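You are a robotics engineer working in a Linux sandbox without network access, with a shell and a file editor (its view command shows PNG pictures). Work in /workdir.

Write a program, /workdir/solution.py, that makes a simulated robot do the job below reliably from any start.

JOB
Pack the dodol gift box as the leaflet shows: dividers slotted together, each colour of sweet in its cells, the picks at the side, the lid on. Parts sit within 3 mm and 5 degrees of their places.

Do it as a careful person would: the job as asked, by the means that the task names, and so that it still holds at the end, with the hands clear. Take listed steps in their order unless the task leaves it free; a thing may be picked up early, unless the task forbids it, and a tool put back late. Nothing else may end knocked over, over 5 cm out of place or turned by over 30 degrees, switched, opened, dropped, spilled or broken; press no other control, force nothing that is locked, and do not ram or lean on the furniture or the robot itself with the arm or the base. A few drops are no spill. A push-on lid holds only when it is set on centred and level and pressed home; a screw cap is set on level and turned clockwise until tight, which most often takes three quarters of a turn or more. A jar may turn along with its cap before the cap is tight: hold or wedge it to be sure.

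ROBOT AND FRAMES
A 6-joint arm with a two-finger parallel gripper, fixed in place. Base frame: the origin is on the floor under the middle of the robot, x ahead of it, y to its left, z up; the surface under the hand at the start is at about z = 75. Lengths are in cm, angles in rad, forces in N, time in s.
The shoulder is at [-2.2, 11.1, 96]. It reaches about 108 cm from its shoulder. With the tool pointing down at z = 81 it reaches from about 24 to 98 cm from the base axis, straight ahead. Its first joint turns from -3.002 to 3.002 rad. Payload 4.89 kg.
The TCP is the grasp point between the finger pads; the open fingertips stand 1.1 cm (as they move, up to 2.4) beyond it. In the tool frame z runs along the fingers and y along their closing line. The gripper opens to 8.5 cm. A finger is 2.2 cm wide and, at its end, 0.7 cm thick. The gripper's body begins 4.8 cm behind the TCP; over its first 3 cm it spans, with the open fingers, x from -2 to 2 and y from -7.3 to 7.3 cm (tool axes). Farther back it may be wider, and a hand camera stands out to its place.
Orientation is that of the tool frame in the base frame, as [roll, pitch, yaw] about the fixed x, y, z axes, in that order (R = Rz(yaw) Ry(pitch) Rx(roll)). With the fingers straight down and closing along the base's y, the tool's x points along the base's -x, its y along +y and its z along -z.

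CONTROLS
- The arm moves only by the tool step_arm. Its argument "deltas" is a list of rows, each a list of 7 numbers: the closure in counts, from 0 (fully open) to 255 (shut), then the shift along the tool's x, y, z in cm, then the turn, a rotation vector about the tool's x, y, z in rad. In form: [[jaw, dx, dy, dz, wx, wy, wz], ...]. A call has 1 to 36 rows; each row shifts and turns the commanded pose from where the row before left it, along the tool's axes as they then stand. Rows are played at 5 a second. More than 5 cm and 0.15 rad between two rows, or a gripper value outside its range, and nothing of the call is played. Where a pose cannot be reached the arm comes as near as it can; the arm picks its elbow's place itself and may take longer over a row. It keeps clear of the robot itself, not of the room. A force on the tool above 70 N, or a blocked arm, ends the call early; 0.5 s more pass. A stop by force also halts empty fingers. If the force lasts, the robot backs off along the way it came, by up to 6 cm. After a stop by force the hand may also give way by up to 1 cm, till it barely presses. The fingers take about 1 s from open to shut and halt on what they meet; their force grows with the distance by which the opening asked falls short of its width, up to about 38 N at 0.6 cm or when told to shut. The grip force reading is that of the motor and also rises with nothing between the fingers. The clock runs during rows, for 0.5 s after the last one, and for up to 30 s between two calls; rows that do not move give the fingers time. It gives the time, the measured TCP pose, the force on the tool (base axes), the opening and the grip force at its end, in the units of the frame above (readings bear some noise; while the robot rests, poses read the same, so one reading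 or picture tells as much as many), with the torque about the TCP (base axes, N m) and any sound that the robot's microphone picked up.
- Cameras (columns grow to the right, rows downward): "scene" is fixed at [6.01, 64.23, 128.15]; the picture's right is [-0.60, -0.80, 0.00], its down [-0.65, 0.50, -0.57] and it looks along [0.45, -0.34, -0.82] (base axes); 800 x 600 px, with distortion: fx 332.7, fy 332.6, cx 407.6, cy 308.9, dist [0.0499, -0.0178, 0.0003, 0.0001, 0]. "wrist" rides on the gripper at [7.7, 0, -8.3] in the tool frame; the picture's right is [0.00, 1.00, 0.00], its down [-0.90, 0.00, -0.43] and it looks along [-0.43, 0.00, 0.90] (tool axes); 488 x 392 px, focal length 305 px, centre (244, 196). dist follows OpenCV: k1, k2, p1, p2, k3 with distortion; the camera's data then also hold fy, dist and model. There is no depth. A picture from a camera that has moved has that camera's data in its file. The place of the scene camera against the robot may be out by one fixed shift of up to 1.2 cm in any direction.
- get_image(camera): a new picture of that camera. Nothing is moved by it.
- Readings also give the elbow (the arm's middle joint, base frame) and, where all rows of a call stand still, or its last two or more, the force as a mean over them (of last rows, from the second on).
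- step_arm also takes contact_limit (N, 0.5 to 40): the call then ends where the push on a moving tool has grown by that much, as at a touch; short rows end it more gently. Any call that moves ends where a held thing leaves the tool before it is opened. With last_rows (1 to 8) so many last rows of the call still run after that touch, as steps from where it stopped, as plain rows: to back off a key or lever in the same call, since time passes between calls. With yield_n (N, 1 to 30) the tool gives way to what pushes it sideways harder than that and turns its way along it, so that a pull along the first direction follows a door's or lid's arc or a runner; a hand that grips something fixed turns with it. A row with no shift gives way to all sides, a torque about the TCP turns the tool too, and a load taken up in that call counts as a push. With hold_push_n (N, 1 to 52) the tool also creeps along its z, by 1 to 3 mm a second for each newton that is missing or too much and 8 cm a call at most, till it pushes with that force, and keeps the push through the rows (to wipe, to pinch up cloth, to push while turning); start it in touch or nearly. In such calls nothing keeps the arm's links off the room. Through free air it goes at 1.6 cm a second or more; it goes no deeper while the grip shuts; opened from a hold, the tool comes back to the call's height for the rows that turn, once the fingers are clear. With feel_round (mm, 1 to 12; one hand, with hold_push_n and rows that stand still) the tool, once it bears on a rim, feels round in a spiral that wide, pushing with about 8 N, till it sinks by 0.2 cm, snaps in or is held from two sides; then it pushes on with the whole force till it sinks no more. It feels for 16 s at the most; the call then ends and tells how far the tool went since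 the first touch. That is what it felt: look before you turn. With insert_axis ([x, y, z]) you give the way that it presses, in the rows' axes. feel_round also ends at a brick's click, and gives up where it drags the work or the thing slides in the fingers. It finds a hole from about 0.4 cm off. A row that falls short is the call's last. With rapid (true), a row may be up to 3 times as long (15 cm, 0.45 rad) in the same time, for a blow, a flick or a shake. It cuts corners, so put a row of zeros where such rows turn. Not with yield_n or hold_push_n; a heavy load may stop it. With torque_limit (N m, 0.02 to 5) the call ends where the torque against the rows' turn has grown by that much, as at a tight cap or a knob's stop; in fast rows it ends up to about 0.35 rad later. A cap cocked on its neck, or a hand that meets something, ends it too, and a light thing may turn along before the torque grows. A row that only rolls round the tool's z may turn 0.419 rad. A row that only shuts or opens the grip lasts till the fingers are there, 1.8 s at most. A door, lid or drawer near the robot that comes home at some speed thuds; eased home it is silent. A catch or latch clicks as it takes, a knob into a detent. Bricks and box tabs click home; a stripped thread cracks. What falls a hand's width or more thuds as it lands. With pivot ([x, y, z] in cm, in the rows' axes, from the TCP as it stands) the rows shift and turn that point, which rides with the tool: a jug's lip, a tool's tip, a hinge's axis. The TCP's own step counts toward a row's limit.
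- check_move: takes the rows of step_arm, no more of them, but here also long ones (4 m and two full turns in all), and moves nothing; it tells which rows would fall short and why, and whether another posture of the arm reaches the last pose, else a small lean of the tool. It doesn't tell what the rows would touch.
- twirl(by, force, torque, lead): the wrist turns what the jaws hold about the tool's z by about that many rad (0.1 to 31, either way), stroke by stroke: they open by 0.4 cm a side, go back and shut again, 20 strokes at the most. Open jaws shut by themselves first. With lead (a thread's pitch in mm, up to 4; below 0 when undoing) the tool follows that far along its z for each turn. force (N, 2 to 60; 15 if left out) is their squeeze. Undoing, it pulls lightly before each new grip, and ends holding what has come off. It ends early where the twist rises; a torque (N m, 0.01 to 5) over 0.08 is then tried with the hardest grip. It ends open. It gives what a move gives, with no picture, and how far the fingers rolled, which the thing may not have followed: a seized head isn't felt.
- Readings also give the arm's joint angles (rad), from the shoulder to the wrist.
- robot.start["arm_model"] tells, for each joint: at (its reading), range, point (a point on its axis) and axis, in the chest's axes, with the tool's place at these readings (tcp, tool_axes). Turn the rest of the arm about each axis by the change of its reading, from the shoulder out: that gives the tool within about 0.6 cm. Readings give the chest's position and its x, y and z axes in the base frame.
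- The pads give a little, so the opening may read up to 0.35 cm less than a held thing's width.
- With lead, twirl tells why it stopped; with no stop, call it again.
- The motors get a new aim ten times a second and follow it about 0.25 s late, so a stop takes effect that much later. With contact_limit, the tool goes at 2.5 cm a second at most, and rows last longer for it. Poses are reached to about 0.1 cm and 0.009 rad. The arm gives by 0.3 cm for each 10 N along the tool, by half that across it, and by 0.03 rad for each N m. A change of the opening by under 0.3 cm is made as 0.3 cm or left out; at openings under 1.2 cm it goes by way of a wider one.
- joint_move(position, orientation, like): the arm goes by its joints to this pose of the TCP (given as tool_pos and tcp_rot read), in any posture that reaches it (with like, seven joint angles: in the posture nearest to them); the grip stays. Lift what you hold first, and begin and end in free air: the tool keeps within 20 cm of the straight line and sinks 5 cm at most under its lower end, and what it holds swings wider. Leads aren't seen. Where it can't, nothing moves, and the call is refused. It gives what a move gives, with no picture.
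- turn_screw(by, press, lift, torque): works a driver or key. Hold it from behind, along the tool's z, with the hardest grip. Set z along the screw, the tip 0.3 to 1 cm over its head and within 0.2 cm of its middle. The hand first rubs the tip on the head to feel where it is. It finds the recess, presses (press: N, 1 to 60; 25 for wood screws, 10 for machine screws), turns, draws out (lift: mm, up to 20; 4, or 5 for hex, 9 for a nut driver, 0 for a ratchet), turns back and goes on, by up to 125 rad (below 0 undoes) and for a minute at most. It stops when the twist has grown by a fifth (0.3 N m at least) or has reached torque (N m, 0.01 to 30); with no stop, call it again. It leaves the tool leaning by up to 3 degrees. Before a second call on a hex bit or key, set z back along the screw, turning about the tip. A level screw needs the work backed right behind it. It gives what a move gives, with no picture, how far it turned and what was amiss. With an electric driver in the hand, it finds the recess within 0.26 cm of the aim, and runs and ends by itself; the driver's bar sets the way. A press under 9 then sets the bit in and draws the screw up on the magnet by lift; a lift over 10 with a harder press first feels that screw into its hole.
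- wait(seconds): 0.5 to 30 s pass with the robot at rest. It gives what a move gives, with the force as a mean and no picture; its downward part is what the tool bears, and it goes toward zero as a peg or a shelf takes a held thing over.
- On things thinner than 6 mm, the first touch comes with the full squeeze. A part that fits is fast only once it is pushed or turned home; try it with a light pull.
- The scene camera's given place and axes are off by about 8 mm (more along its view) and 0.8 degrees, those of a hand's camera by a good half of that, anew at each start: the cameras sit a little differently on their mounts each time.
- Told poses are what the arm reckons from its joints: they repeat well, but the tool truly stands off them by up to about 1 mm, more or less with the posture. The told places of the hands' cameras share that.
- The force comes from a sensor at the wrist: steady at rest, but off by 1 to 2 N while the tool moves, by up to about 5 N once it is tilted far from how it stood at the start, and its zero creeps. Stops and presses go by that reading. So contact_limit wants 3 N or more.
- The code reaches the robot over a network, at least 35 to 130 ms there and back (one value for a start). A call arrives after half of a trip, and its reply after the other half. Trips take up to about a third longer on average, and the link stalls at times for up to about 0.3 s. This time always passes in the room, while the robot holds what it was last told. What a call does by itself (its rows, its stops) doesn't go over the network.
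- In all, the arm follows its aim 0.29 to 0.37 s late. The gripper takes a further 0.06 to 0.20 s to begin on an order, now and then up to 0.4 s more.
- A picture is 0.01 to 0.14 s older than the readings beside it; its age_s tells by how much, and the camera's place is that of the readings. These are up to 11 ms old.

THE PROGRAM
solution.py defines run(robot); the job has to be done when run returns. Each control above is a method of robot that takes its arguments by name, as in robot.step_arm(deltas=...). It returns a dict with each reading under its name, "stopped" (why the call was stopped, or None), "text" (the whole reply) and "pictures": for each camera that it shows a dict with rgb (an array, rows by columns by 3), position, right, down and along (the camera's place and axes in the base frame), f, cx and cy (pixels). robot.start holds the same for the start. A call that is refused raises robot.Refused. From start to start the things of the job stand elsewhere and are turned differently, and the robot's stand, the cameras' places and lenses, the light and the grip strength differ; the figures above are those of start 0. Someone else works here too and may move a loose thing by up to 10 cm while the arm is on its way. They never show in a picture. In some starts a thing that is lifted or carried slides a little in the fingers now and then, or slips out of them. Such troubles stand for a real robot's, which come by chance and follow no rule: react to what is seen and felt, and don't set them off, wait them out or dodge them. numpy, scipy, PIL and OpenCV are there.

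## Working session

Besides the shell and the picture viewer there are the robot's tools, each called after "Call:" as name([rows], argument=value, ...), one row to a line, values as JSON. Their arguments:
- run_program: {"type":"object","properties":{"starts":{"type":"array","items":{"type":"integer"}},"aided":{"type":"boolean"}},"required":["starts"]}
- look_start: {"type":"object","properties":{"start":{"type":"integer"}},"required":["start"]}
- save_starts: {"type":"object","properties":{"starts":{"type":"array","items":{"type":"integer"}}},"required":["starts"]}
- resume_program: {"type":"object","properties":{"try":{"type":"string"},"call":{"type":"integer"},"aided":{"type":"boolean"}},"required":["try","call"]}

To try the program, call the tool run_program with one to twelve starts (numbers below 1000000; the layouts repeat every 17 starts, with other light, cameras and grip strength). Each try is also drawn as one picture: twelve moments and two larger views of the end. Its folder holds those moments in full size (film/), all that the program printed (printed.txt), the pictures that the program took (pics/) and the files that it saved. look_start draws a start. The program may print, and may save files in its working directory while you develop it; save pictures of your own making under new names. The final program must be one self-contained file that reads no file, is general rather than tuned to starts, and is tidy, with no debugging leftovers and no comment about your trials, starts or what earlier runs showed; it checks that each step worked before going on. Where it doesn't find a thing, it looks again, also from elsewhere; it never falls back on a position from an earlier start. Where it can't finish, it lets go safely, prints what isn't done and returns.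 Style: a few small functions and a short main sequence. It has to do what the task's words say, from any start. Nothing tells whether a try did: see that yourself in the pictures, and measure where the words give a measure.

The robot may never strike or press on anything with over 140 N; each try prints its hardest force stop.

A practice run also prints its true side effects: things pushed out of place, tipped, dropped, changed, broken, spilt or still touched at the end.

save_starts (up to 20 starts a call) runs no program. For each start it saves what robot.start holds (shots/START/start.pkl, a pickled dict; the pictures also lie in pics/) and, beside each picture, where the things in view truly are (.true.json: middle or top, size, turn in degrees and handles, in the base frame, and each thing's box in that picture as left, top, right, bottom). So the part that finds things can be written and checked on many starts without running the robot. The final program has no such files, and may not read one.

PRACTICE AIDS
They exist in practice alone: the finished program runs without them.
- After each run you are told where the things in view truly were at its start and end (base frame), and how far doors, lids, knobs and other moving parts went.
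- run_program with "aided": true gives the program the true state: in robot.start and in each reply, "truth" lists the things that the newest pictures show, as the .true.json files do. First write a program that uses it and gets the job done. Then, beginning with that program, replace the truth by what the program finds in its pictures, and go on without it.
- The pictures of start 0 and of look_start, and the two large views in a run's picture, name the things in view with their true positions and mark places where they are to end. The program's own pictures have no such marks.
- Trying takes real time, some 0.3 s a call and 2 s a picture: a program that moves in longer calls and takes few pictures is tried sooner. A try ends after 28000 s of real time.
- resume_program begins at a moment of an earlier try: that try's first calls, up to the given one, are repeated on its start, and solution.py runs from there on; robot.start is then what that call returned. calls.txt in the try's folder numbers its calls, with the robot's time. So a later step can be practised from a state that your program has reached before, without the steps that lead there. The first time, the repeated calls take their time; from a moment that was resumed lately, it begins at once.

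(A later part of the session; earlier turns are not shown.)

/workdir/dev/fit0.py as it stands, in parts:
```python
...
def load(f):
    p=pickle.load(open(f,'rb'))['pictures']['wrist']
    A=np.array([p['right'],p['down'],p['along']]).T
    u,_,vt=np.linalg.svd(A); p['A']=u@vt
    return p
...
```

Call:
run_program(starts=[0,1,2,5,6,9], aided=true)

```text
start 0: the program ran to its end; ended at 777 s after 406 calls; force stops 0; side effects: none; picture: runs/023_start0/film.png
truly, at the start (base frame, cm): red gift box middle [61.3, 11.0, 77.0], turned -87.0 degrees; slotted card divider middle [46.5, 43.7, 76.8], turned -90.0 degrees; slotted card divider middle [50.5, 43.7, 76.8], turned -90.0 degrees; slotted card divider middle [54.5, 43.7, 76.8], turned -90.0 degrees; slotted card divider middle [58.5, 43.7, 76.8], turned -90.0 degrees; brown soursop sweet middle [73.6, 52.1, 77.3], turned -19.0 degrees; brown soursop sweet middle [64.0, 52.2, 77.3], turned 51.0 degrees; brown soursop sweet middle [51.7, -9.7, 77.3], turned -90.0 degrees; green pandan sweet middle [72.0, 39.4, 77.3], turned 148.0 degrees; green pandan sweet middle [66.1, 45.5, 77.3], turned -10.0 degrees; green pandan sweet middle [39.5, -18.3, 76.5], turned 147.0 degrees; purple yam sweet middle [70.2, 26.3, 76.5], turned -41.0 degrees; purple yam sweet middle [64.0, 35.2, 77.3], turned 145.0 degrees; purple yam sweet middle [46.5, -28.3, 77.3], turned 148.0 degrees; bamboo pick packet middle [37.3, -1.8, 75.8], turned -132.0 degrees; window lid middle [66.7, -15.0, 77.9], turned -90.0 degrees
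truly, at the end (base frame, cm): red gift box middle [61.1, 10.9, 77.0], turned -86.0 degrees; slotted card divider middle [63.8, 12.3, 76.4], turned -86.0 degrees; slotted card divider middle [58.1, 12.0, 76.4], turned -86.0 degrees; slotted card divider middle [48.6, 41.0, 75.9], turned -100.0 degrees; slotted card divider middle [55.3, 44.2, 76.8], turned -92.0 degrees; brown soursop sweet middle [70.8, 51.9, 77.3], turned -22.0 degrees; brown soursop sweet middle [61.2, 52.5, 77.3], turned 48.0 degrees; brown soursop sweet middle [51.7, -9.7, 77.3], turned -90.0 degrees; green pandan sweet middle [68.6, 39.4, 77.3], turned 145.0 degrees; green pandan sweet middle [63.0, 45.7, 77.3], turned -12.0 degrees; green pandan sweet middle [39.5, -18.3, 76.5], turned 147.0 degrees; purple yam sweet middle [70.2, 26.3, 76.5], turned -41.0 degrees; purple yam sweet middle [60.5, 35.5, 77.3], turned 143.0 degrees; purple yam sweet middle [46.5, -28.3, 77.3], turned 148.0 degrees; bamboo pick packet middle [37.3, -1.8, 75.8], turned -132.0 degrees; window lid middle [66.7, -15.0, 77.9], turned -90.0 degrees
Not done: divider, divider, brown sweet, brown sweet, brown sweet, green sweet, green sweet, green sweet, purple sweet, purple sweet, purple sweet, packet of picks, lid

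start 1: the program ran to its end; ended at 1303 s after 773 calls; force stops 0; side effects: none; picture: runs/023_start1/film.png
truly, at the start (base frame, cm): red gift box middle [60.8, 13.2, 77.0], turned -173.0 degrees; slotted card divider middle [47.5, 44.2, 76.8], turned -91.0 degrees; slotted card divider middle [51.5, 44.1, 76.8], turned -91.0 degrees; slotted card divider middle [55.5, 44.0, 76.8], turned -91.0 degrees; slotted card divider middle [59.5, 43.9, 76.8], turned -91.0 degrees; brown soursop sweet middle [74.3, 54.4, 77.3], turned 58.0 degrees; brown soursop sweet middle [67.0, 58.6, 76.9], turned -64.0 degrees; brown soursop sweet middle [53.1, -5.5, 77.3], turned -112.0 degrees; green pandan sweet middle [71.5, 41.7, 77.3], turned -29.0 degrees; green pandan sweet middle [64.3, 48.2, 77.3], turned 123.0 degrees; green pandan sweet middle [43.7, -17.1, 77.3], turned -172.0 degrees; purple yam sweet middle [73.5, 33.3, 77.3], turned -130.0 degrees; purple yam sweet middle [64.7, 35.3, 77.3], turned 144.0 degrees; purple yam sweet middle [46.8, -28.8, 77.1], turned -113.0 degrees; bamboo pick packet middle [42.9, -4.9, 76.2], turned 97.0 degrees; window lid middle [64.4, -17.7, 77.9], turned -101.0 degrees
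truly, at the end (base frame, cm): red gift box middle [60.4, 13.9, 77.0], turned -174.0 degrees; slotted card divider middle [62.0, 11.2, 76.4], turned -174.0 degrees; slotted card divider middle [61.3, 16.8, 76.4], turned -173.0 degrees; slotted card divider middle [58.9, 13.7, 76.4], turned -84.0 degrees; slotted card divider middle [64.5, 14.3, 76.4], turned -84.0 degrees; brown soursop sweet middle [55.4, 19.0, 76.9], turned 64.0 degrees; brown soursop sweet middle [61.7, 14.0, 76.9], turned -54.0 degrees; brown soursop sweet middle [67.9, 9.0, 76.9], turned -170.0 degrees; green pandan sweet middle [66.7, 20.4, 76.9], turned -52.0 degrees; green pandan sweet middle [56.0, 13.4, 76.9], turned -173.0 degrees; green pandan sweet middle [62.4, 8.3, 76.9], turned -53.0 degrees; purple yam sweet middle [61.0, 19.7, 76.9], turned -51.0 degrees; purple yam sweet middle [67.4, 14.6, 76.9], turned 65.0 degrees; purple yam sweet middle [56.7, 7.7, 76.9], turned -174.0 degrees; bamboo pick packet middle [52.1, 12.9, 76.2], turned -83.0 degrees; window lid middle [60.4, 13.8, 79.5], turned 7.0 degrees
The box is packed.

start 2: the program ran to its end; ended at 1377 s after 822 calls; force stops 0; side effects: none; picture: runs/023_start2/film.png
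truly, at the start (base frame, cm): red gift box middle [68.0, 15.9, 77.0], turned 4.0 degrees; slotted card divider middle [61.5, 43.7, 76.8], turned -90.0 degrees; slotted card divider middle [65.5, 43.7, 76.8], turned -90.0 degrees; slotted card divider middle [69.5, 43.7, 76.8], turned -90.0 degrees; slotted card divider middle [73.5, 43.7, 76.8], turned -90.0 degrees; brown soursop sweet middle [86.0, 52.2, 77.3], turned -90.0 degrees; brown soursop sweet middle [79.0, 52.2, 77.3], turned 51.0 degrees; brown soursop sweet middle [66.0, -7.7, 77.3], turned -168.0 degrees; green pandan sweet middle [87.8, 41.5, 77.3], turned -2.0 degrees; green pandan sweet middle [79.0, 43.7, 77.3], turned 98.0 degrees; green pandan sweet middle [54.0, -12.2, 76.5], turned -41.0 degrees; purple yam sweet middle [86.0, 35.2, 77.3], turned 4.0 degrees; purple yam sweet middle [77.0, 29.0, 76.9], turned 113.0 degrees; purple yam sweet middle [67.0, -25.8, 77.3], turned 93.0 degrees; bamboo pick packet middle [45.4, -10.4, 75.8], turned 67.0 degrees; window lid middle [80.0, -16.2, 77.9], turned -90.0 degrees
truly, at the end (base frame, cm): red gift box middle [67.3, 14.8, 77.0], turned 2.0 degrees; slotted card divider middle [66.0, 17.5, 76.4], turned -178.0 degrees; slotted card divider middle [66.2, 11.9, 76.4], turned -178.0 degrees; slotted card divider middle [68.9, 14.8, 76.4], turned -88.0 degrees; slotted card divider middle [63.2, 14.6, 76.4], turned -88.0 degrees; brown soursop sweet middle [72.0, 9.3, 76.9], turned 2.0 degrees; brown soursop sweet middle [66.0, 14.9, 76.9], turned 123.0 degrees; brown soursop sweet middle [60.0, 20.3, 76.9], turned 124.0 degrees; green pandan sweet middle [60.6, 8.9, 76.9], turned 1.0 degrees; green pandan sweet middle [71.7, 14.9, 76.9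], turned 124.0 degrees; green pandan sweet middle [65.9, 20.4, 76.9], turned 123.0 degrees; purple yam sweet middle [66.3, 9.1, 76.9], turned 124.0 degrees; purple yam sweet middle [60.4, 14.5, 76.9], turned 3.0 degrees; purple yam sweet middle [71.5, 20.7, 76.9], turned 2.0 degrees; bamboo pick packet middle [75.8, 15.3, 76.2], turned 92.0 degrees; window lid middle [67.4, 14.8, 79.5], turned 2.0 degrees
The box is packed.

start 5: the program ran to its end; ended at 1382 s after 822 calls; force stops 0; side effects: none; picture: runs/023_start5/film.png
truly, at the start (base frame, cm): red gift box middle [53.3, 20.2, 77.0], turned 117.0 degrees; slotted card divider middle [47.0, 52.4, 76.8], turned -91.0 degrees; slotted card divider middle [51.0, 52.4, 76.8], turned -91.0 degrees; slotted card divider middle [55.0, 52.3, 76.8], turned -91.0 degrees; slotted card divider middle [59.0, 52.3, 76.8], turned -91.0 degrees; brown soursop sweet middle [71.6, 60.6, 77.3], turned -91.0 degrees; brown soursop sweet middle [64.6, 60.7, 77.3], turned 50.0 degrees; brown soursop sweet middle [52.7, -0.7, 77.3], turned -163.0 degrees; green pandan sweet middle [72.4, 54.3, 77.3], turned -144.0 degrees; green pandan sweet middle [64.8, 50.8, 77.3], turned 86.0 degrees; green pandan sweet middle [51.3, -11.6, 77.3], turned -122.0 degrees; purple yam sweet middle [70.0, 23.0, 76.5], turned -25.0 degrees; purple yam sweet middle [64.2, 37.8, 77.0], turned 106.0 degrees; purple yam sweet middle [38.0, -16.6, 76.5], turned -121.0 degrees; bamboo pick packet middle [40.9, -3.8, 76.3], turned 126.0 degrees; window lid middle [65.3, -11.9, 77.9], turned -91.0 degrees
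truly, at the end (base frame, cm): red gift box middle [53.7, 20.2, 77.0], turned 118.0 degrees; slotted card divider middle [51.8, 17.7, 76.4], turned 118.0 degrees; slotted card divider middle [56.8, 20.4, 76.4], turned 118.0 degrees; slotted card divider middle [52.9, 21.6, 76.4], turned -152.0 degrees; slotted card divider middle [55.7, 16.6, 76.4], turned -152.0 degrees; brown soursop sweet middle [56.6, 26.8, 76.9], turned -121.0 degrees; brown soursop sweet middle [54.3, 19.2, 76.9], turned -4.0 degrees; brown soursop sweet middle [52.0, 11.3, 76.9], turned -121.0 degrees; green pandan sweet middle [62.1, 16.8, 76.9], turned 119.0 degrees; green pandan sweet middle [51.5, 24.1, 76.9], turned 120.0 degrees; green pandan sweet middle [49.3, 16.4, 76.9], turned -122.0 degrees; purple yam sweet middle [59.3, 21.9, 76.9], turned -2.0 degrees; purple yam sweet middle [57.0, 13.9, 76.9], turned -3.0 degrees; purple yam sweet middle [46.6, 21.5, 76.9], turned -119.0 degrees; bamboo pick packet middle [49.7, 27.6, 76.2], turned -151.0 degrees; window lid middle [53.6, 20.2, 79.5], turned -62.0 degrees
The box is packed.

start 6: the program ran to its end; ended at 1403 s after 866 calls; force stops 0; side effects: pressed on wallx- with the arm or base; picture: runs/023_start6/film.png
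truly, at the start (base frame, cm): red gift box middle [74.3, 27.0, 77.0], turned -103.0 degrees; slotted card divider middle [56.5, 58.7, 76.8], turned -90.0 degrees; slotted card divider middle [60.5, 58.7, 76.8], turned -90.0 degrees; slotted card divider middle [64.5, 58.7, 76.8], turned -90.0 degrees; slotted card divider middle [68.5, 58.7, 76.8], turned -90.0 degrees; brown soursop sweet middle [79.6, 69.8, 77.3], turned 76.0 degrees; brown soursop sweet middle [72.1, 69.9, 77.3], turned 83.0 degrees; brown soursop sweet middle [59.0, 11.4, 77.3], turned -156.0 degrees; green pandan sweet middle [80.8, 61.1, 77.3], turned 78.0 degrees; green pandan sweet middle [71.8, 63.1, 77.3], turned 90.0 degrees; green pandan sweet middle [54.9, 3.6, 77.3], turned 73.0 degrees; purple yam sweet middle [77.1, 43.1, 76.5], turned 149.0 degrees; purple yam sweet middle [74.0, 50.2, 77.3], turned 145.0 degrees; purple yam sweet middle [59.9, -15.5, 77.0], turned 103.0 degrees; bamboo pick packet middle [40.7, 5.0, 75.8], turned -174.0 degrees; window lid middle [75.0, -1.2, 77.9], turned -90.0 degrees
truly, at the end (base frame, cm): red gift box middle [74.7, 26.6, 77.0], turned -105.0 degrees; slotted card divider middle [77.8, 27.1, 76.4], turned -105.0 degrees; slotted card divider middle [72.2, 28.6, 76.4], turned -104.0 degrees; slotted card divider middle [74.3, 25.1, 76.4], turned 165.0 degrees; slotted card divider middle [75.7, 30.6, 76.4], turned 165.0 degrees; brown soursop sweet middle [68.0, 23.8, 76.9], turned 15.0 degrees; brown soursop sweet middle [75.0, 27.8, 76.9], turned 18.0 degrees; brown soursop sweet middle [81.9, 31.9, 76.9], turned -102.0 degrees; green pandan sweet middle [73.5, 22.3, 76.9], turned 14.0 degrees; green pandan sweet middle [70.9, 34.8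, 76.9], turned 15.0 degrees; green pandan sweet middle [80.6, 26.3, 76.9], turned 18.0 degrees; purple yam sweet middle [77.1, 43.1, 76.5], turned 149.0 degrees; purple yam sweet middle [74.1, 50.2, 77.3], turned 145.0 degrees; purple yam sweet middle [59.9, -15.5, 77.0], turned 103.0 degrees; bamboo pick packet middle [40.7, 5.0, 75.8], turned -174.0 degrees; window lid middle [75.0, -1.2, 77.9], turned -90.0 degrees
Not done: purple sweet, purple sweet, purple sweet, packet of picks, lid

start 9: the program ran to its end; ended at 1274 s after 718 calls; force stops 0; side effects: none; picture: runs/023_start9/film.png
truly, at the start (base frame, cm): red gift box middle [63.8, 13.7, 77.0], turned -93.0 degrees; slotted card divider middle [46.5, 43.7, 76.8], turned -90.0 degrees; slotted card divider middle [50.5, 43.7, 76.8], turned -90.0 degrees; slotted card divider middle [54.5, 43.7, 76.8], turned -90.0 degrees; slotted card divider middle [58.5, 43.7, 76.8], turned -90.0 degrees; brown soursop sweet middle [72.8, 53.3, 77.3], turned -22.0 degrees; brown soursop sweet middle [62.4, 51.2, 77.3], turned 162.0 degrees; brown soursop sweet middle [51.4, -2.0, 77.1], turned 157.0 degrees; green pandan sweet middle [71.0, 43.7, 77.3], turned -43.0 degrees; green pandan sweet middle [64.0, 43.7, 77.3], turned 98.0 degrees; green pandan sweet middle [51.0, -16.2, 77.3], turned -121.0 degrees; purple yam sweet middle [67.9, 34.7, 77.3], turned 104.0 degrees; purple yam sweet middle [61.9, 27.9, 76.5], turned 11.0 degrees; purple yam sweet middle [45.0, -31.0, 76.9], turned 168.0 degrees; bamboo pick packet middle [42.6, -2.9, 76.4], turned 117.0 degrees; window lid middle [65.0, -16.2, 77.9], turned -90.0 degrees
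truly, at the end (base frame, cm): red gift box middle [64.1, 13.5, 77.0], turned -95.0 degrees; slotted card divider middle [67.0, 14.5, 76.4], turned -95.0 degrees; slotted card divider middle [61.4, 15.0, 76.4], turned -95.0 degrees; slotted card divider middle [64.0, 11.9, 76.4], turned 175.0 degrees; slotted card divider middle [64.5, 17.6, 76.4], turned 175.0 degrees; brown soursop sweet middle [58.1, 9.6, 76.9], turned -97.0 degrees; brown soursop sweet middle [64.2, 14.8, 76.9], turned 146.0 degrees; brown soursop sweet middle [70.4, 19.9, 76.9], turned 144.0 degrees; green pandan sweet middle [59.2, 20.9, 76.9], turned -96.0 degrees; green pandan sweet middle [63.8, 9.1, 76.9], turned 26.0 degrees; green pandan sweet middle [70.0, 14.3, 76.9], turned -97.0 degrees; purple yam sweet middle [58.6, 15.3, 76.9], turned 27.0 degrees; purple yam sweet middle [64.7, 20.6, 76.9], turned 27.0 degrees; purple yam sweet middle [69.6, 8.6, 76.9], turned 146.0 degrees; bamboo pick packet middle [63.5, 5.0, 76.2], turned 175.0 degrees; window lid middle [64.2, 13.5, 79.5], turned 85.0 degrees
The box is packed.
```

```bash
cd /workdir; cat dev/sh.sh; ls runs/023_start0; grep -n "work_on\|MISHAP\|STOP\|choose_grip\|lay\|examine\|survey" runs/023_start0/log.txt | cut -c1-260
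```

```text
#!/bin/sh
# sh.sh run_start from to [exclude regex]
awk -v a=$2 -v b=$3 '{n=substr($1,2,length($1)-2)+0; if(n>=a && n<=b) print}' /workdir/runs/$1/log.txt | grep -v -E "${4:-XXXX}" | sed 's/divider with slots/div/; s/the force on the tool changed by as much a*/force/' | cut -c1-180
calls.txt
film
film.png
log.pkl
log.txt
pics
printed.txt
solution.py
1:[0] work_on ======= #0 up t 0
3:[20] survey lid 67,-15 0.96; up 47,44 0.91; up 51,44 0.91; up 59,44 0.87; up 55,44 0.85; up 68,-13 0.69; packet 37,-2 1.00; packet 59,2 0.74; packet 95,3 0.65; brown 74,52 0.64; brown 64,52 0.63; brown 52,-10 0.63; brown 68,-17 0.33; green 40,-17 0.77; green
4:[20] work_on ======= #0 up t 45.9
5:[29] examine up lead 46.5,43.6,0.7 y90 t0 0.87 [23, 26, 29]: 46.5,43.6,0.7 y90 t0 0.87 <err -0.00 -0.05 -0.10 y-90 t0>; 50.5,43.7,0.7 y90 t1 0.82 <err 0.03 -0.04 -0.11 y-90 t0>; 54.6,43.7,2.1 y92 t171 0.70 <err 0.30 -0.00 -0.69 y-90 t180>
6:[30] choose_grip usual hand 46.5,42.8,4.0 y90 t0 open 2.00 held (0.80 -0.00 -3.27 | -0.0 -0.0 -180.0) room 1.56
20:[63] work_on ======= #1 up t 153.7
21:[72] examine up lead 50.5,43.6,0.8 y90 t1 0.89 [66, 69, 72]: 50.5,43.6,0.8 y90 t1 0.89 <err 0.01 -0.07 -0.04 y-90 t0>; 54.5,43.6,2.8 y90 t179 0.81 <err 0.02 -0.05 -0.03 y-90 t180>; 58.7,43.6,2.2 y92 t171 0.70 <err 0.30 -0.02 -0.62 y-90 t180>
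22:[73] choose_grip usual hand 50.5,42.8,4.0 y90 t1 open 2.00 held (0.80 -0.00 -3.27 | -0.0 -0.0 -180.0) room 1.55
35:[93]   STOP stopped in row 3: the force on the tool changed by as much a t 223.6 [58.21, 11.04, 78.7] F [-0.1, 0.3, -0.5] T [-0.06, 0.0, -0.02] gap 0.29
38:[106] work_on ======= #2 down t 239.4
39:[115] examine down lead 54.5,43.6,2.8 y90 t179 0.88 [109, 112, 115]: 54.5,43.6,0.8 y90 t1 0.88 <err -0.02 -0.08 0.02 y-90 t180>; 58.5,43.6,0.8 y90 t1 0.80 <err -0.03 -0.06 0.05 y-90 t180>
40:[116] choose_grip usual hand 54.4,42.8,4.1 y90 t1 open 2.00 held (0.80 0.00 -3.27 | 0.0 0.0 0.0) room 1.52
47:[125]   STOP stopped in row 8: the held thing left the tool; the commande t 268.4 [53.89, 36.65, 83.73] F [0.1, -0.4, -0.6] T [0.03, 0.03, -0.01] gap 0.0
48:[125] MISHAP in place a move was stopped
51:[128] work_on ======= #2 down t 272.4
52:[138] examine down lead 54.3,37.6,5.5 y75 t1 0.00 [132, 135, 138]: 53.2,40.1,2.0 y84 t124 0.93 <err -0.02 -0.06 -0.00 y-96 t63>; 58.5,43.7,0.7 y90 t1 0.81 <err -0.01 -0.04 -0.07 y-90 t180>
53:[139] choose_grip FACES hand 52.9,39.9,3.8 y80 t24 open 3.56 held (0.10 -0.00 -1.27 | -179.8 0.0 8.6) room 0.61
55:[144] MISHAP in pick the fingers missed the divider
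58:[147] work_on ======= #2 down t 305.9
59:[157] examine down lead 53.2,40.1,2.0 y84 t124 0.00 [151, 154, 157]: 53.2,40.1,0.9 y86 t87 0.91 <err -0.03 -0.10 0.03 y-94 t90>; 58.8,43.8,0.2 y91 t8 0.72 <err 0.20 0.03 -0.64 y-90 t180>
60:[158] choose_grip EDGES hand 52.0,40.2,3.1 y86 t3 open 3.40 held (-0.00 -1.00 -2.16 | -90.0 -0.0 -0.0) room 2.57
62:[163] MISHAP in pick the fingers missed the divider
65:[164]   STOP stopped in row 3: the held thing left the tool; the commande t 336.6 [52.14, 40.16, 79.94] F [0.9, 0.4, -1.5] T [-0.06, 0.14, -0.01] gap 1.54
66:[165] work_on ======= #2 down t 337.8
67:[175] examine down lead 53.2,40.1,0.9 y86 t87 0.00 [169, 172, 175]: 52.7,40.1,0.9 y84 t87 0.90 <err 0.04 -0.08 0.07 y-96 t90>; 58.4,43.7,0.5 y90 t9 0.73 <err 0.00 -0.08 -0.28 y-90 t180>
68:[176] choose_grip EDGES hand 51.7,40.2,3.1 y84 t3 open 3.24 held (0.00 -1.00 -2.16 | -90.0 0.0 0.0) room 2.22
69:[180]   STOP stopped in row 11: the force on the tool changed by as much  t 366.8 [51.8, 40.29, 78.23] F [0.2, -0.2, -0.2] T [0.02, 0.05, 0.0] gap 3.23
71:[181] MISHAP in pick the fingers missed the divider
74:[183] work_on ======= #2 down t 371.1
75:[193] examine down lead 52.7,40.1,0.9 y84 t87 0.00 [187, 190, 193]: 52.6,40.1,0.9 y83 t88 0.90 <err -0.01 -0.15 0.03 y-97 t90>; 58.4,43.8,0.2 y91 t8 0.73 <err 0.20 -0.02 -0.62 y-90 t180>
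76:[194] choose_grip EDGES hand 51.7,40.2,3.1 y83 t2 open 3.39 held (-0.00 -1.00 -2.16 | -90.0 -0.1 -0.1) room 2.48
77:[199]   STOP stopped in row 1: the held thing left the tool; the commande t 401.7 [51.92, 40.12, 78.56] F [2.5, 0.1, 0.8] T [-0.11, -0.06, -0.04] gap 1.22
79:[199] MISHAP in pick the fingers missed the divider
82:[201] work_on ======= #2 down t 404.3
83:[211] examine down lead 52.6,40.1,0.9 y83 t88 0.00 [205, 208, 211]: 52.5,40.1,0.9 y82 t86 0.90 <err 0.00 -0.14 0.07 y-98 t90>; 58.2,43.7,0.5 y90 t9 0.73 <err 0.01 -0.05 -0.26 y-90 t180>
84:[212] choose_grip EDGES hand 51.5,40.3,3.1 y82 t4 open 3.40 held (-0.00 -1.00 -2.14 | -90.0 0.2 0.2) room 2.01
85:[216]   STOP stopped in row 11: the force on the tool changed by as much  t 432.7 [51.53, 40.29, 78.22] F [0.2, 0.4, 0.0] T [-0.05, 0.05, 0.0] gap 3.46
86:[217]   STOP stopped in row 1: the held thing left the tool; the commande t 434.6 [51.68, 40.25, 78.49] F [1.3, 0.4, -1.1] T [-0.06, 0.2, 0.0] gap 1.54
88:[217] MISHAP in pick the fingers missed the divider
91:[220] work_on ======= #2 down t 438.2
92:[230] examine down lead 52.5,40.1,0.9 y82 t86 0.00 [224, 227, 230]: 52.4,40.1,0.9 y82 t87 0.89 <err -0.03 -0.12 0.07 y-98 t90>; 58.2,43.8,0.3 y91 t8 0.73 <err 0.17 0.01 -0.54 y-90 t180>
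93:[231] choose_grip EDGES hand 51.3,40.3,3.1 y82 t3 open 3.40 held (0.00 -1.00 -2.15 | -90.0 0.1 0.1) room 2.52
95:[236] MISHAP in pick the fingers missed the divider
98:[238] work_on ======= #2 down t 470.3
99:[248] examine down lead 52.4,40.1,0.9 y82 t87 0.00 [242, 245, 248]: 52.0,40.2,0.8 y82 t86 0.90 <err -0.05 -0.06 0.01 y-98 t90>; 58.0,43.9,0.1 y91 t8 0.72 <err 0.22 0.06 -0.73 y-91 t180>
100:[249] choose_grip EDGES hand 50.9,40.4,3.1 y82 t4 open 3.40 held (-0.00 -1.00 -2.15 | -90.0 0.1 0.1) room 2.64
101:[253]   STOP stopped in row 10: the force on the tool changed by as much  t 498.4 [50.98, 40.35, 78.24] F [0.6, 0.7, 1.3] T [-0.05, 0.11, 0.0] gap 3.46
102:[254]   STOP stopped in row 1: the held thing left the tool; the commande t 500.8 [50.95, 40.33, 78.49] F [0.3, -0.3, 0.9] T [0.05, 0.23, 0.01] gap 1.47
104:[254] MISHAP in pick the fingers missed the divider
107:[256] work_on ======= #2 down t 503.5
109:[266] examine down lead 52.0,40.2,0.8 y82 t86 0.00 [260, 263, 266]: 51.5,40.3,0.9 y82 t88 0.89 <err 0.02 -0.05 0.01 y-98 t90>; 57.2,43.8,0.6 y89 t9 0.74 <err 0.01 -0.05 -0.20 y-91 t180>
110:[267] choose_grip EDGES hand 50.4,40.5,3.1 y82 t2 open 3.40 held (-0.00 -1.00 -2.16 | -90.0 0.0 0.0) room 2.14
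111:[271]   STOP stopped in row 10: the force on the tool changed by as much  t 531.5 [50.4, 40.41, 78.16] F [1.8, 0.6, 0.0] T [-0.09, 0.27, 0.01] gap 3.39
112:[272]   STOP stopped in row 1: the held thing left the tool; the commande t 533.5 [50.69, 40.35, 78.52] F [2.6, -0.3, 1.2] T [-0.04, 0.04, -0.03] gap 1.28
114:[272] MISHAP in pick the fingers missed the divider
117:[274] work_on ======= #2 down t 536.2
118:[284] examine down lead 51.5,40.3,0.9 y82 t88 0.00 [278, 281, 284]: 51.3,40.4,0.9 y82 t87 0.90 <err 0.04 -0.10 0.03 y-98 t90>; 57.0,43.9,0.6 y89 t9 0.74 <err -0.04 0.02 -0.21 y-91 t180>
119:[285] choose_grip EDGES hand 50.4,40.5,3.1 y82 t3 open 3.36 held (-0.00 -1.00 -2.16 | -90.0 -0.2 -0.2) room 1.98
120:[289]   STOP stopped in row 11: the force on the tool changed by as much  t 564.5 [50.31, 40.48, 78.23] F [0.9, 0.4, -0.2] T [-0.05, 0.17, 0.0] gap 3.39
122:[290] MISHAP in pick the fingers missed the divider
125:[293] work_on ======= #2 down t 569.6
126:[303] examine down lead 51.3,40.4,0.9 y82 t87 0.00 [297, 300, 303]: 51.1,40.4,0.9 y82 t84 0.88 <err 0.02 -0.06 0.15 y-98 t90>; 56.8,43.9,0.6 y89 t9 0.74 <err -0.04 -0.08 -0.16 y-91 t180>
127:[304] choose_grip FACES hand 48.6,40.8,3.8 y82 t41 open 3.53 held (0.00 0.00 -3.82 | 0.0 -0.1 0.0) room 3.21
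128:[308]   STOP stopped in row 11: the force on the tool changed by as much  t 598.3 [48.52, 40.74, 79.05] F [1.2, -0.4, -0.9] T [0.02, 0.08, -0.01] gap 3.52
130:[309] MISHAP in pick the fingers missed the divider
133:[312] work_on ======= #2 down t 603.9
134:[322] examine down lead 51.1,40.4,0.9 y82 t84 0.00 [316, 319, 322]: 51.1,40.4,0.9 y82 t85 0.90 <err 0.03 -0.05 0.08 y-98 t90>; 56.8,43.9,0.6 y89 t9 0.74 <err -0.01 -0.08 -0.22 y-91 t180>
135:[323] choose_grip EDGES hand 50.1,40.6,3.1 y82 t5 open 3.39 held (-0.00 -1.00 -2.16 | -90.0 0.2 0.2) room 2.07
136:[327]   STOP stopped in row 11: the force on the tool changed by as much  t 633.1 [50.1, 40.57, 78.25] F [0.2, 0.8, -0.2] T [-0.09, 0.03, 0.01] gap 3.39
138:[328] MISHAP in pick the fingers missed the divider
141:[329]   STOP stopped in row 3: the held thing left the tool; the commande t 636.2 [50.17, 40.51, 80.17] F [-0.1, 0.0, -0.6] T [-0.02, -0.01, -0.01] gap 1.54
142:[330] work_on ======= #2 down t 637.4
143:[340] examine down lead 51.1,40.4,0.9 y82 t85 0.00 [334, 337, 340]: 50.7,40.5,0.9 y81 t86 0.90 <err -0.02 -0.07 0.09 y-99 t90>; 56.4,44.0,0.6 y88 t9 0.74 <err -0.08 -0.01 -0.18 y-92 t180>
144:[341] choose_grip EDGES hand 49.6,40.6,3.2 y81 t4 open 3.40 held (-0.00 -1.00 -2.16 | -90.0 0.2 0.2) room 2.09
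146:[346] MISHAP in pick the fingers missed the divider
149:[349] work_on ======= #2 down t 670.5
150:[359] examine down lead 50.7,40.5,0.9 y81 t86 0.00 [353, 356, 359]: 50.5,40.6,0.9 y81 t87 0.90 <err -0.01 -0.06 0.11 y-99 t90>; 56.4,44.1,0.2 y89 t8 0.73 <err 0.26 0.00 -0.61 y-92 t180>
151:[360] choose_grip EDGES hand 49.3,40.8,3.2 y81 t3 open 3.39 held (-0.00 -1.00 -2.14 | -90.0 0.2 0.2) room 2.60
153:[365] MISHAP in pick the fingers missed the divider
156:[368] work_on ======= #2 down t 703.7
157:[378] examine down lead 50.5,40.6,0.9 y81 t87 0.00 [372, 375, 378]: 50.1,40.7,0.9 y81 t86 0.90 <err -0.06 -0.08 0.05 y-100 t90>; 55.8,44.1,0.8 y88 t1 0.82 <err -0.01 -0.04 -0.04 y-92 t180>
158:[379] choose_grip EDGES hand 49.0,40.8,3.1 y81 t4 open 3.40 held (-0.00 -1.00 -2.16 | -90.0 0.2 0.2) room 2.16
159:[383]   STOP stopped in row 11: the force on the tool changed by as much  t 732.0 [49.1, 40.83, 78.23] F [-0.2, 0.0, 0.6] T [-0.03, -0.02, 0.0] gap 3.39
161:[384] MISHAP in pick the fingers missed the divider
164:[386] work_on ======= #2 down t 736.9
165:[396] examine down lead 50.1,40.7,0.9 y81 t86 0.00 [390, 393, 396]: 49.8,40.7,0.9 y82 t87 0.90 <err 0.03 -0.11 0.05 y-99 t90>; 55.8,44.3,0.1 y89 t8 0.72 <err 0.30 0.04 -0.74 y-92 t180>
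166:[397] choose_grip EDGES hand 48.7,40.9,3.1 y82 t3 open 3.40 held (-0.00 -1.00 -2.16 | -90.0 0.1 0.1) room 2.75
167:[401]   STOP stopped in row 11: the force on the tool changed by as much  t 764.9 [48.8, 40.94, 78.23] F [0.6, 0.2, -0.2] T [-0.03, 0.1, 0.0] gap 3.46
169:[402] MISHAP in pick the fingers missed the divider
```

```bash
cd /workdir && grep -n "work_on\|MISHAP\|STOP\|choose_grip\|lay\|examine\|survey\|REFUSED" runs/023_start6/log.txt | cut -c1-230 | awk '/#9 /{f=1} f' | head -70
```

```text
208:[557] work_on ======= #9 green t 966.9
209:[566] examine green lead 76.4,56.7,0.8 y-32 t0 0.64 [560, 563, 566]: 76.4,56.7,0.8 y88 t0 0.64 <err 0.13 0.01 -0.04 y88 t0>
210:[567] choose_grip usual hand 76.9,56.8,3.9 y13 t0 open 4.70 held (-0.45 -0.00 -3.12 | 0.0 0.0 -45.0) room 1.55
227:[601] work_on ======= #9 green t 1030.0
229:[610] examine green lead 71.1,34.8,0.4 y-105 t0 0.00 [604, 607, 610]: 71.1,34.9,0.4 y18 t1 0.73 <err 0.16 0.02 -0.04 y18 t0>
232:[616] work_on ======= #9 green t 1054.5
234:[626] examine green lead 71.1,34.9,0.4 y18 t0 0.00 [620, 623, 626]: 71.1,34.9,0.3 y15 t0 0.73 <err 0.15 0.05 -0.08 y15 t0>
236:[626] work_on ======= #10 purple t 1065.3
237:[635] examine purple lead 60.1,-14.9,0.6 y101 t23 0.64 [629, 632, 635]: 60.1,-14.9,0.6 y101 t23 0.64 <err 0.14 -0.01 0.01 y103 t25>
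238:[636] choose_grip usual hand 60.0,-16.2,3.5 y-48 t23 open 4.70 held (0.00 -0.00 -3.12 | 0.0 0.0 -90.0) room 2.96
239:[637]   STOP stopped in row 15: the arm was blocked (forearm on something t 1084.5 [57.63, -16.7, 86.45] F [-0.5, 0.0, 0.6] T [0.04, -0.08, -0.03] gap 4.72
240:[637] MISHAP in pick a move was stopped
243:[640] work_on ======= #10 purple t 1088.1
244:[650] examine purple lead 60.1,-14.9,0.6 y101 t23 0.00 [644, 647, 650]: 60.1,-14.9,0.6 y101 t23 0.64 <err 0.15 -0.03 -0.00 y103 t25>
245:[651] choose_grip usual hand 60.0,-16.2,3.5 y-48 t23 open 4.70 held (0.00 -0.00 -3.12 | 0.0 0.0 -90.0) room 2.97
246:[652]   STOP stopped in row 15: the arm was blocked (forearm on something t 1105.3 [57.81, -16.61, 86.42] F [-0.2, -1.0, 0.4] T [0.16, -0.05, -0.04] gap 4.72
247:[652] MISHAP in pick a move was stopped
250:[655] work_on ======= #10 purple t 1109.0
251:[665] examine purple lead 60.1,-14.9,0.6 y101 t23 0.00 [659, 662, 665]: 60.1,-14.9,0.6 y-18 t24 0.61 <err 0.14 -0.03 0.02 y103 t25>
252:[666] choose_grip usual hand 60.0,-16.2,3.5 y-46 t24 open 4.70 held (0.00 -0.00 -3.12 | 0.0 0.0 -90.0) room 2.93
253:[667]   STOP stopped in row 14: the arm was blocked (forearm on something t 1126.3 [57.73, -16.7, 86.41] F [0.2, -0.6, 1.6] T [0.06, 0.0, 0.0] gap 4.72
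254:[667] MISHAP in pick a move was stopped
257:[670] work_on ======= #10 purple t 1129.9
258:[680] examine purple lead 60.1,-14.9,0.6 y-18 t24 0.00 [674, 677, 680]: 60.1,-14.9,0.6 y-19 t24 0.63 <err 0.15 -0.01 0.01 y103 t25>
259:[681] choose_grip usual hand 60.0,-16.2,3.5 y-48 t24 open 4.70 held (0.00 -0.00 -3.12 | 0.0 0.0 -90.0) room 2.96
260:[682]   STOP stopped in row 15: the arm was blocked (forearm on something t 1147.2 [57.72, -16.64, 86.44] F [0.0, -0.2, 0.3] T [0.06, 0.0, -0.01] gap 4.72
261:[682] MISHAP in pick a move was stopped
264:[685] work_on ======= #10 purple t 1150.8
265:[695] examine purple lead 60.1,-14.9,0.6 y-19 t24 0.00 [689, 692, 695]: 60.1,-14.9,0.6 y100 t24 0.63 <err 0.17 -0.02 -0.03 y103 t25>
266:[696] choose_grip usual hand 60.0,-16.2,3.5 y-48 t24 open 4.70 held (0.00 -0.00 -3.12 | 0.0 0.0 -90.0) room 2.97
267:[697]   STOP stopped in row 15: the arm was blocked (forearm on something t 1168.2 [57.63, -16.6, 86.32] F [-0.3, -0.9, 0.2] T [0.16, -0.04, -0.02] gap 4.72
268:[697] MISHAP in pick a move was stopped
271:[700] work_on ======= #10 purple t 1171.8
272:[710] examine purple lead 60.1,-14.9,0.6 y100 t24 0.00 [704, 707, 710]: 60.1,-14.9,0.6 y102 t24 0.64 <err 0.14 -0.01 -0.01 y103 t25>
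273:[711] choose_grip usual hand 60.0,-16.2,3.5 y-47 t24 open 4.70 held (0.00 -0.00 -3.12 | 0.0 0.0 -90.0) room 2.94
274:[712]   STOP stopped in row 14: the arm was blocked (forearm on something t 1187.5 [57.54, -18.17, 86.4] F [-0.6, -0.6, 0.4] T [0.09, -0.08, -0.03] gap 4.72
275:[712] MISHAP in pick a move was stopped
278:[714]   STOP stopped in row 4: the arm was blocked (forearm on something  t 1190.7 [57.7, -17.03, 87.99] F [0.0, -0.3, -0.2] T [0.09, -0.02, -0.01] gap 4.72
279:[715] work_on ======= #10 purple t 1191.8
280:[725] examine purple lead 60.1,-14.9,0.6 y102 t24 0.00 [719, 722, 725]: 60.1,-14.9,0.6 y101 t24 0.63 <err 0.16 -0.02 -0.02 y103 t25>
281:[726] choose_grip usual hand 60.0,-16.2,3.5 y-48 t24 open 4.70 held (0.00 -0.00 -3.12 | 0.0 0.0 -90.0) room 2.97
282:[727]   STOP stopped in row 14: the arm was blocked (forearm on something t 1208.5 [57.45, -18.15, 86.5] F [-0.3, 0.3, 0.7] T [-0.03, -0.05, -0.01] gap 4.72
283:[727] MISHAP in pick a move was stopped
286:[729]   STOP stopped in row 4: the arm was blocked; the commanded pose is t 1211.7 [57.61, -17.0, 88.02] F [-0.6, -0.7, 0.0] T [0.14, -0.09, -0.04] gap 4.72
287:[730] work_on ======= #10 purple t 1212.8
288:[740] examine purple lead 60.1,-14.9,0.6 y101 t24 0.00 [734, 737, 740]: 60.1,-14.9,0.6 y101 t24 0.64 <err 0.13 -0.00 0.02 y103 t25>
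289:[741] choose_grip usual hand 60.0,-16.2,3.5 y-48 t24 open 4.70 held (0.00 -0.00 -3.12 | 0.0 0.0 -90.0) room 2.97
290:[742]   STOP stopped in row 15: the arm was blocked (forearm on something t 1229.2 [57.66, -16.45, 86.42] F [-0.5, -0.7, 0.7] T [0.11, -0.09, -0.05] gap 4.72
291:[742] MISHAP in pick a move was stopped
294:[745] work_on ======= #10 purple t 1232.8
295:[755] examine purple lead 60.1,-14.9,0.6 y101 t24 0.00 [749, 752, 755]: 60.1,-14.9,0.6 y-18 t24 0.61 <err 0.16 -0.01 0.00 y103 t25>
296:[756] choose_grip usual hand 60.0,-16.2,3.5 y-47 t24 open 4.70 held (0.00 -0.00 -3.12 | 0.0 0.0 -90.0) room 2.92
297:[757]   STOP stopped in row 14: the arm was blocked (forearm on something t 1250.2 [57.85, -16.63, 86.41] F [-1.0, -0.3, 0.7] T [0.05, -0.15, -0.06] gap 4.72
298:[757] MISHAP in pick a move was stopped
301:[760] work_on ======= #10 purple t 1253.8
302:[770] examine purple lead 60.1,-14.9,0.6 y-18 t24 0.00 [764, 767, 770]: 60.1,-14.9,0.7 y101 t24 0.63 <err 0.13 -0.01 0.06 y103 t25>
303:[771] choose_grip usual hand 60.0,-16.2,3.5 y-48 t24 open 4.70 held (0.00 -0.00 -3.12 | 0.0 0.0 -90.0) room 2.96
304:[772]   STOP stopped in row 15: the arm was blocked (forearm on something t 1271.2 [57.72, -16.6, 86.54] F [-1.0, -0.7, 0.8] T [0.1, -0.16, -0.06] gap 4.72
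305:[772] MISHAP in pick a move was stopped
308:[775] work_on ======= #10 purple t 1274.9
309:[785] examine purple lead 60.1,-14.9,0.7 y101 t24 0.00 [779, 782, 785]: 60.1,-14.9,0.6 y101 t24 0.65 <err 0.17 -0.01 -0.03 y103 t25>
310:[786] choose_grip usual hand 60.0,-16.2,3.5 y-47 t24 open 4.70 held (0.00 -0.00 -3.12 | 0.0 0.0 -90.0) room 2.94
311:[787]   STOP stopped in row 15: the arm was blocked (forearm on something t 1292.2 [57.73, -16.57, 86.45] F [0.0, -0.4, 0.5] T [0.08, -0.01, -0.01] gap 4.72
312:[787] MISHAP in pick a move was stopped
315:[790] work_on ======= #10 purple t 1295.8
316:[800] examine purple lead 60.1,-14.9,0.6 y101 t24 0.00 [794, 797, 800]: 60.1,-14.9,0.6 y103 t24 0.62 <err 0.15 -0.01 -0.00 y103 t25>
317:[801] choose_grip usual hand 60.0,-16.2,3.5 y-46 t24 open 4.70 held (0.00 -0.00 -3.12 | 0.0 0.0 -90.0) room 2.87
318:[802]   STOP stopped in row 14: the arm was blocked (forearm on something t 1312.8 [57.77, -16.68, 86.49] F [-0.4, -1.3, 0.1] T [0.21, -0.07, -0.07] gap 4.72
319:[802] MISHAP in pick a move was stopped
322:[805] work_on ======= #10 purple t 1316.4
```

```bash
cd /workdir && sh dev/sh.sh 023_start0 139 220 "fit look" | cut -c1-200; grep -n "^1[56][0-9]\|^19[5-9]" runs/023_start0/calls.txt | cut -c1-200 | head -40
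```

```text
[139] choose_grip FACES hand 52.9,39.9,3.8 y80 t24 open 3.56 held (0.10 -0.00 -1.27 | -179.8 0.0 8.6) room 0.61
[144] grip 0.00 gap 0.0 30.3N
[144] MISHAP in pick the fingers missed the divider
[144] PRINT Trying again: the fingers missed the divider.
[144] recover 
[147] work_on ======= #2 down t 305.9
[157] examine down lead 53.2,40.1,2.0 y84 t124 0.00 [151, 154, 157]: 53.2,40.1,0.9 y86 t87 0.91 <err -0.03 -0.10 0.03 y-94 t90>; 58.8,43.8,0.2 y91 t8 0.72 <err 0.20 0.03 -0.64 y-90
[158] choose_grip EDGES hand 52.0,40.2,3.1 y86 t3 open 3.40 held (-0.00 -1.00 -2.16 | -90.0 -0.0 -0.0) room 2.57
[163] grip 1.50 gap 1.44 9.3N
[163] MISHAP in pick the fingers missed the divider
[163] PRINT Trying again: the fingers missed the divider.
[163] recover 
[164]   STOP stopped in row 3: the held thing left the tool; the commande t 336.6 [52.14, 40.16, 79.94] F [0.9, 0.4, -1.5] T [-0.06, 0.14, -0.01] gap 1.54
[165] work_on ======= #2 down t 337.8
[175] examine down lead 53.2,40.1,0.9 y86 t87 0.00 [169, 172, 175]: 52.7,40.1,0.9 y84 t87 0.90 <err 0.04 -0.08 0.07 y-96 t90>; 58.4,43.7,0.5 y90 t9 0.73 <err 0.00 -0.08 -0.28 y-90 
[176] choose_grip EDGES hand 51.7,40.2,3.1 y84 t3 open 3.24 held (0.00 -1.00 -2.16 | -90.0 0.0 0.0) room 2.22
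[180]   STOP stopped in row 11: force t 366.8 [51.8, 40.29, 78.23] F [0.2, -0.2, -0.2] T [0.02, 0.05, 0.0] gap 3.23
[181] grip 1.50 gap 1.31 0.0N
[181] MISHAP in pick the fingers missed the divider
[181] PRINT Trying again: the fingers missed the divider.
[181] recover 
[183] work_on ======= #2 down t 371.1
[193] examine down lead 52.7,40.1,0.9 y84 t87 0.00 [187, 190, 193]: 52.6,40.1,0.9 y83 t88 0.90 <err -0.01 -0.15 0.03 y-97 t90>; 58.4,43.8,0.2 y91 t8 0.73 <err 0.20 -0.02 -0.62 y-90
[194] choose_grip EDGES hand 51.7,40.2,3.1 y83 t2 open 3.39 held (-0.00 -1.00 -2.16 | -90.0 -0.1 -0.1) room 2.48
[199]   STOP stopped in row 1: the held thing left the tool; the commande t 401.7 [51.92, 40.12, 78.56] F [2.5, 0.1, 0.8] T [-0.11, -0.06, -0.04] gap 1.22
[199] grip 1.50 gap 1.22 1.6N
[199] MISHAP in pick the fingers missed the divider
[199] PRINT Trying again: the fingers missed the divider.
[199] recover 
[201] work_on ======= #2 down t 404.3
[211] examine down lead 52.6,40.1,0.9 y83 t88 0.00 [205, 208, 211]: 52.5,40.1,0.9 y82 t86 0.90 <err 0.00 -0.14 0.07 y-98 t90>; 58.2,43.7,0.5 y90 t9 0.73 <err 0.01 -0.05 -0.26 y-90 
[212] choose_grip EDGES hand 51.5,40.3,3.1 y82 t4 open 3.40 held (-0.00 -1.00 -2.14 | -90.0 0.2 0.2) room 2.01
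[216]   STOP stopped in row 11: force t 432.7 [51.53, 40.29, 78.22] F [0.2, 0.4, 0.0] T [-0.05, 0.05, 0.0] gap 3.46
[217]   STOP stopped in row 1: the held thing left the tool; the commande t 434.6 [51.68, 40.25, 78.49] F [1.3, 0.4, -1.1] T [-0.06, 0.2, 0.0] gap 1.54
[217] grip 1.50 gap 1.54 0.1N
[217] MISHAP in pick the fingers missed the divider
[217] PRINT Trying again: the fingers missed the divider.
[217] recover 
[220] work_on ======= #2 down t 438.2
150:150 310.1 s step_arm
151:151 310.3 s get_image
152:152 310.4 s check_move
153:153 313.3 s step_arm
154:154 313.5 s get_image
155:155 313.6 s check_move
156:156 316.6 s step_arm
157:157 316.7 s get_image
158:158 323.0 s check_move
159:159 327.9 s step_arm
160:160 329.3 s step_arm
161:161 331.4 s step_arm
162:162 334.2 s step_arm
163:163 335.5 s step_arm
164:164 336.6 s step_arm
165:165 337.8 s step_arm
166:166 339.7 s step_arm
167:167 339.8 s check_move
168:168 341.6 s step_arm
169:169 341.7 s get_image
195:195 393.1 s step_arm
196:196 394.7 s step_arm
197:197 396.8 s step_arm
198:198 399.8 s step_arm
199:199 401.7 s step_arm
```

View /workdir/runs/023_start6/film.png

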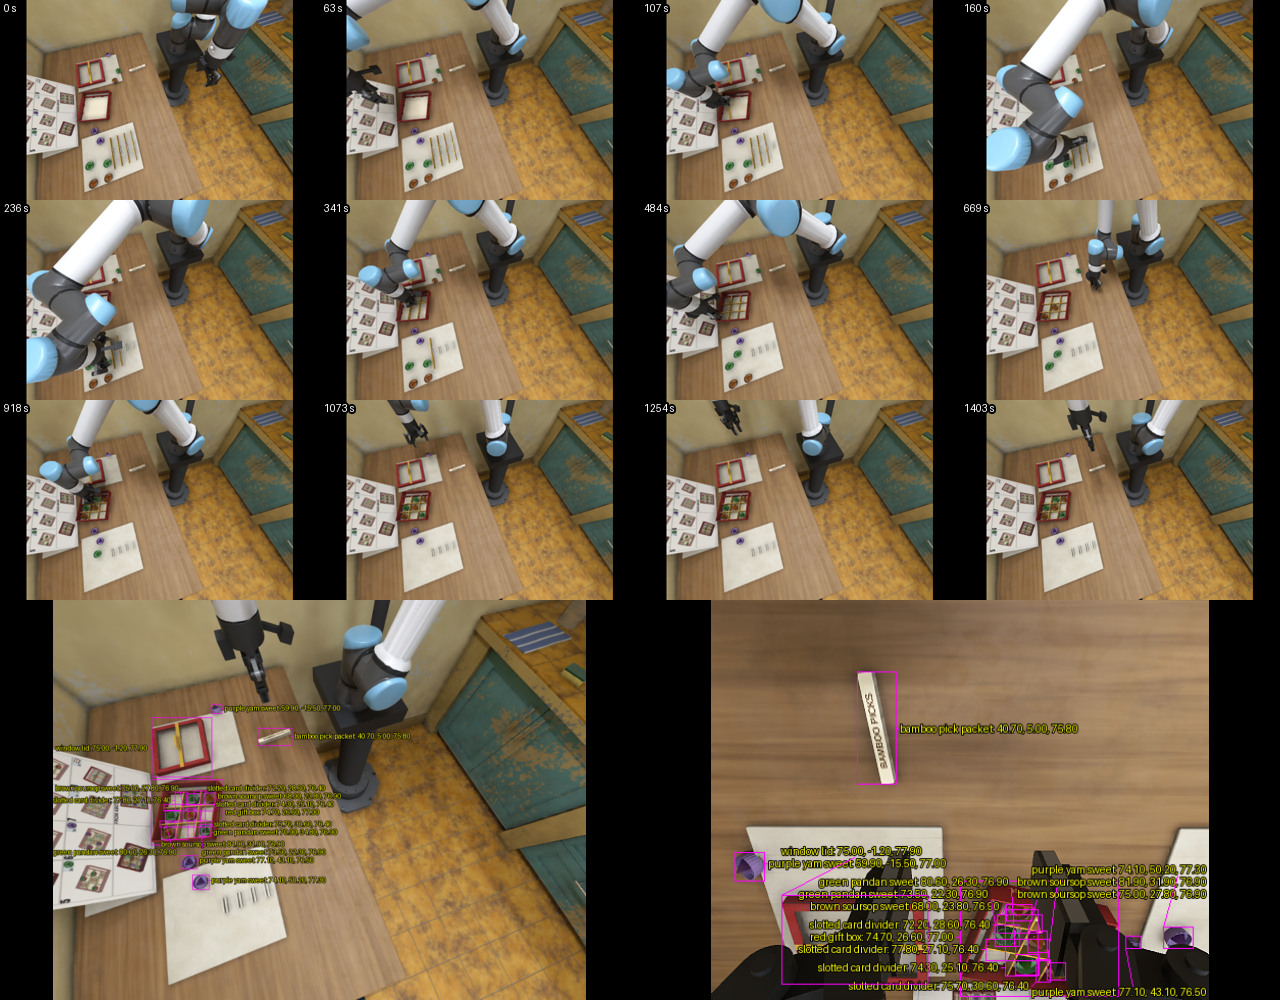

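```bash
cd /workdir && ls shots | head -40; cat layouts.txt | head -20; cat > dev/t23.py <<'E'
import pickle,sys,cv2,numpy as np,json,glob
from PIL import Image
T=[]
for s in sys.argv[1:]:
    st=pickle.load(open(f'/workdir/shots/{s}/start.pkl','rb')); p=st['pictures']['scene']; im=np.ascontiguousarray(p['rgb']).copy()
    R=np.array([p['right'],p['down'],p['along']]); K=np.array([[p['f'],0,p['cx']],[0,p.get('fy',p['f']),p['cy']],[0,0,1]])
    def px(P):
        q=(np.array(P,float)-p['position'])@R.T; return cv2.projectPoints(q,np.zeros(3),np.zeros(3),K,np.array(p.get('dist',[0]*5),float))[0][:,0]
    for y in (-60,-50,-40,-30,70,80,90):
        uv=px([(x,y,75) for x in range(40,101,10)]).astype(np.int32); cv2.polylines(im,[uv],False,(0,255,255) if y%20 else (255,0,255),1); cv2.putText(im,str(y),tuple(uv[0].tolist()),0,.4,(255,255,255))
    for x in (100,110):
        uv=px([(x,y,75) for y in range(-40,81,10)]).astype(np.int32); cv2.polylines(im,[uv],False,(0,255,0),1)
    cv2.putText(im,s,(10,30),0,1,(255,0,0),2); T.append(im)
while len(T)%2: T.append(T[0]*0)
Image.fromarray(np.vstack([np.hstack(T[i:i+2]) for i in range(0,len(T),2)])).save('/workdir/v.png')
E
rm -f v.png; python3 dev/t23.py 0 6 2 5
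```

```text
0
1
10
11
12
13
14
15
16
2
3
4
5
6
7
8
9
== 0 [40.59, 42.01, 99.45] [3.14, 0.0, -3.14] [  6.01  64.23 128.15] [ 0.453  -0.3442 -0.8224] 332.7 [ 0.0499 -0.0178  0.0003  0.0001  0.    ] (600, 800, 3) 305.1 (392, 488, 3) [-0.0, 0.0, 96.01]
    red gift box           [61.3, 11.0, 77.0] [19.9, 17.4, 4.0] -87.0 0 
    slotted card divider   [46.5, 43.7, 76.8] [16.7, 0.3, 2.0] -90.0 0 
    slotted card divider   [50.5, 43.7, 76.8] [16.7, 0.3, 2.0] -90.0 0 
    slotted card divider   [54.5, 43.7, 76.8] [16.7, 0.3, 2.0] -90.0 180 
    slotted card divider   [58.5, 43.7, 76.8] [16.7, 0.3, 2.0] -90.0 180 
    brown soursop sweet    [73.6, 52.1, 77.3] [3.8, 3.8, 3.0] -19.0 0 
    brown soursop sweet    [64.0, 52.2, 77.3] [3.8, 3.8, 3.0] 51.0 0 
    brown soursop sweet    [51.7, -9.7, 77.3] [3.8, 3.8, 3.0] -90.0 0 
    green pandan sweet     [72.0, 39.4, 77.3] [3.8, 3.8, 3.0] 148.0 0 
    green pandan sweet     [66.1, 45.5, 77.3] [3.8, 3.8, 3.0] -10.0 0 
    green pandan sweet     [39.5, -18.3, 76.5] [3.8, 3.8, 3.0] 147.0 0 
    purple yam sweet       [70.2, 26.3, 76.5] [3.8, 3.8, 3.0] -41.0 0 
    purple yam sweet       [64.0, 35.2, 77.3] [3.8, 3.8, 3.0] 145.0 0 
    purple yam sweet       [46.5, -28.3, 77.3] [3.8, 3.8, 3.0] 148.0 0 
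    bamboo pick packet     [37.3, -1.8, 75.8] [13.0, 1.6, 1.6] -132.0 0 
    window lid             [66.7, -15.0, 77.9] [20.7, 18.2, 4.3] -90.0 0 
== 1 [26.03, 57.22, 106.14] [-3.142, 0.0, -3.142] [ 40.48  64.   144.05] [ 0.2174 -0.4458 -0.8683] 370.1 [ 0.0499 -0.0178  0.0003  0.0001  0.    ] (600, 800, 3) 305.1 (392, 488, 3) [-0.01, 0.01, 96.02]
    red gift box           [60.8, 13.2, 77.0] [19.9, 17.4, 4.0] -173.0 0 
    slotted card divider   [47.5, 44.2, 76.8] [16.7, 0.3, 2.0] -91.0 0 
```

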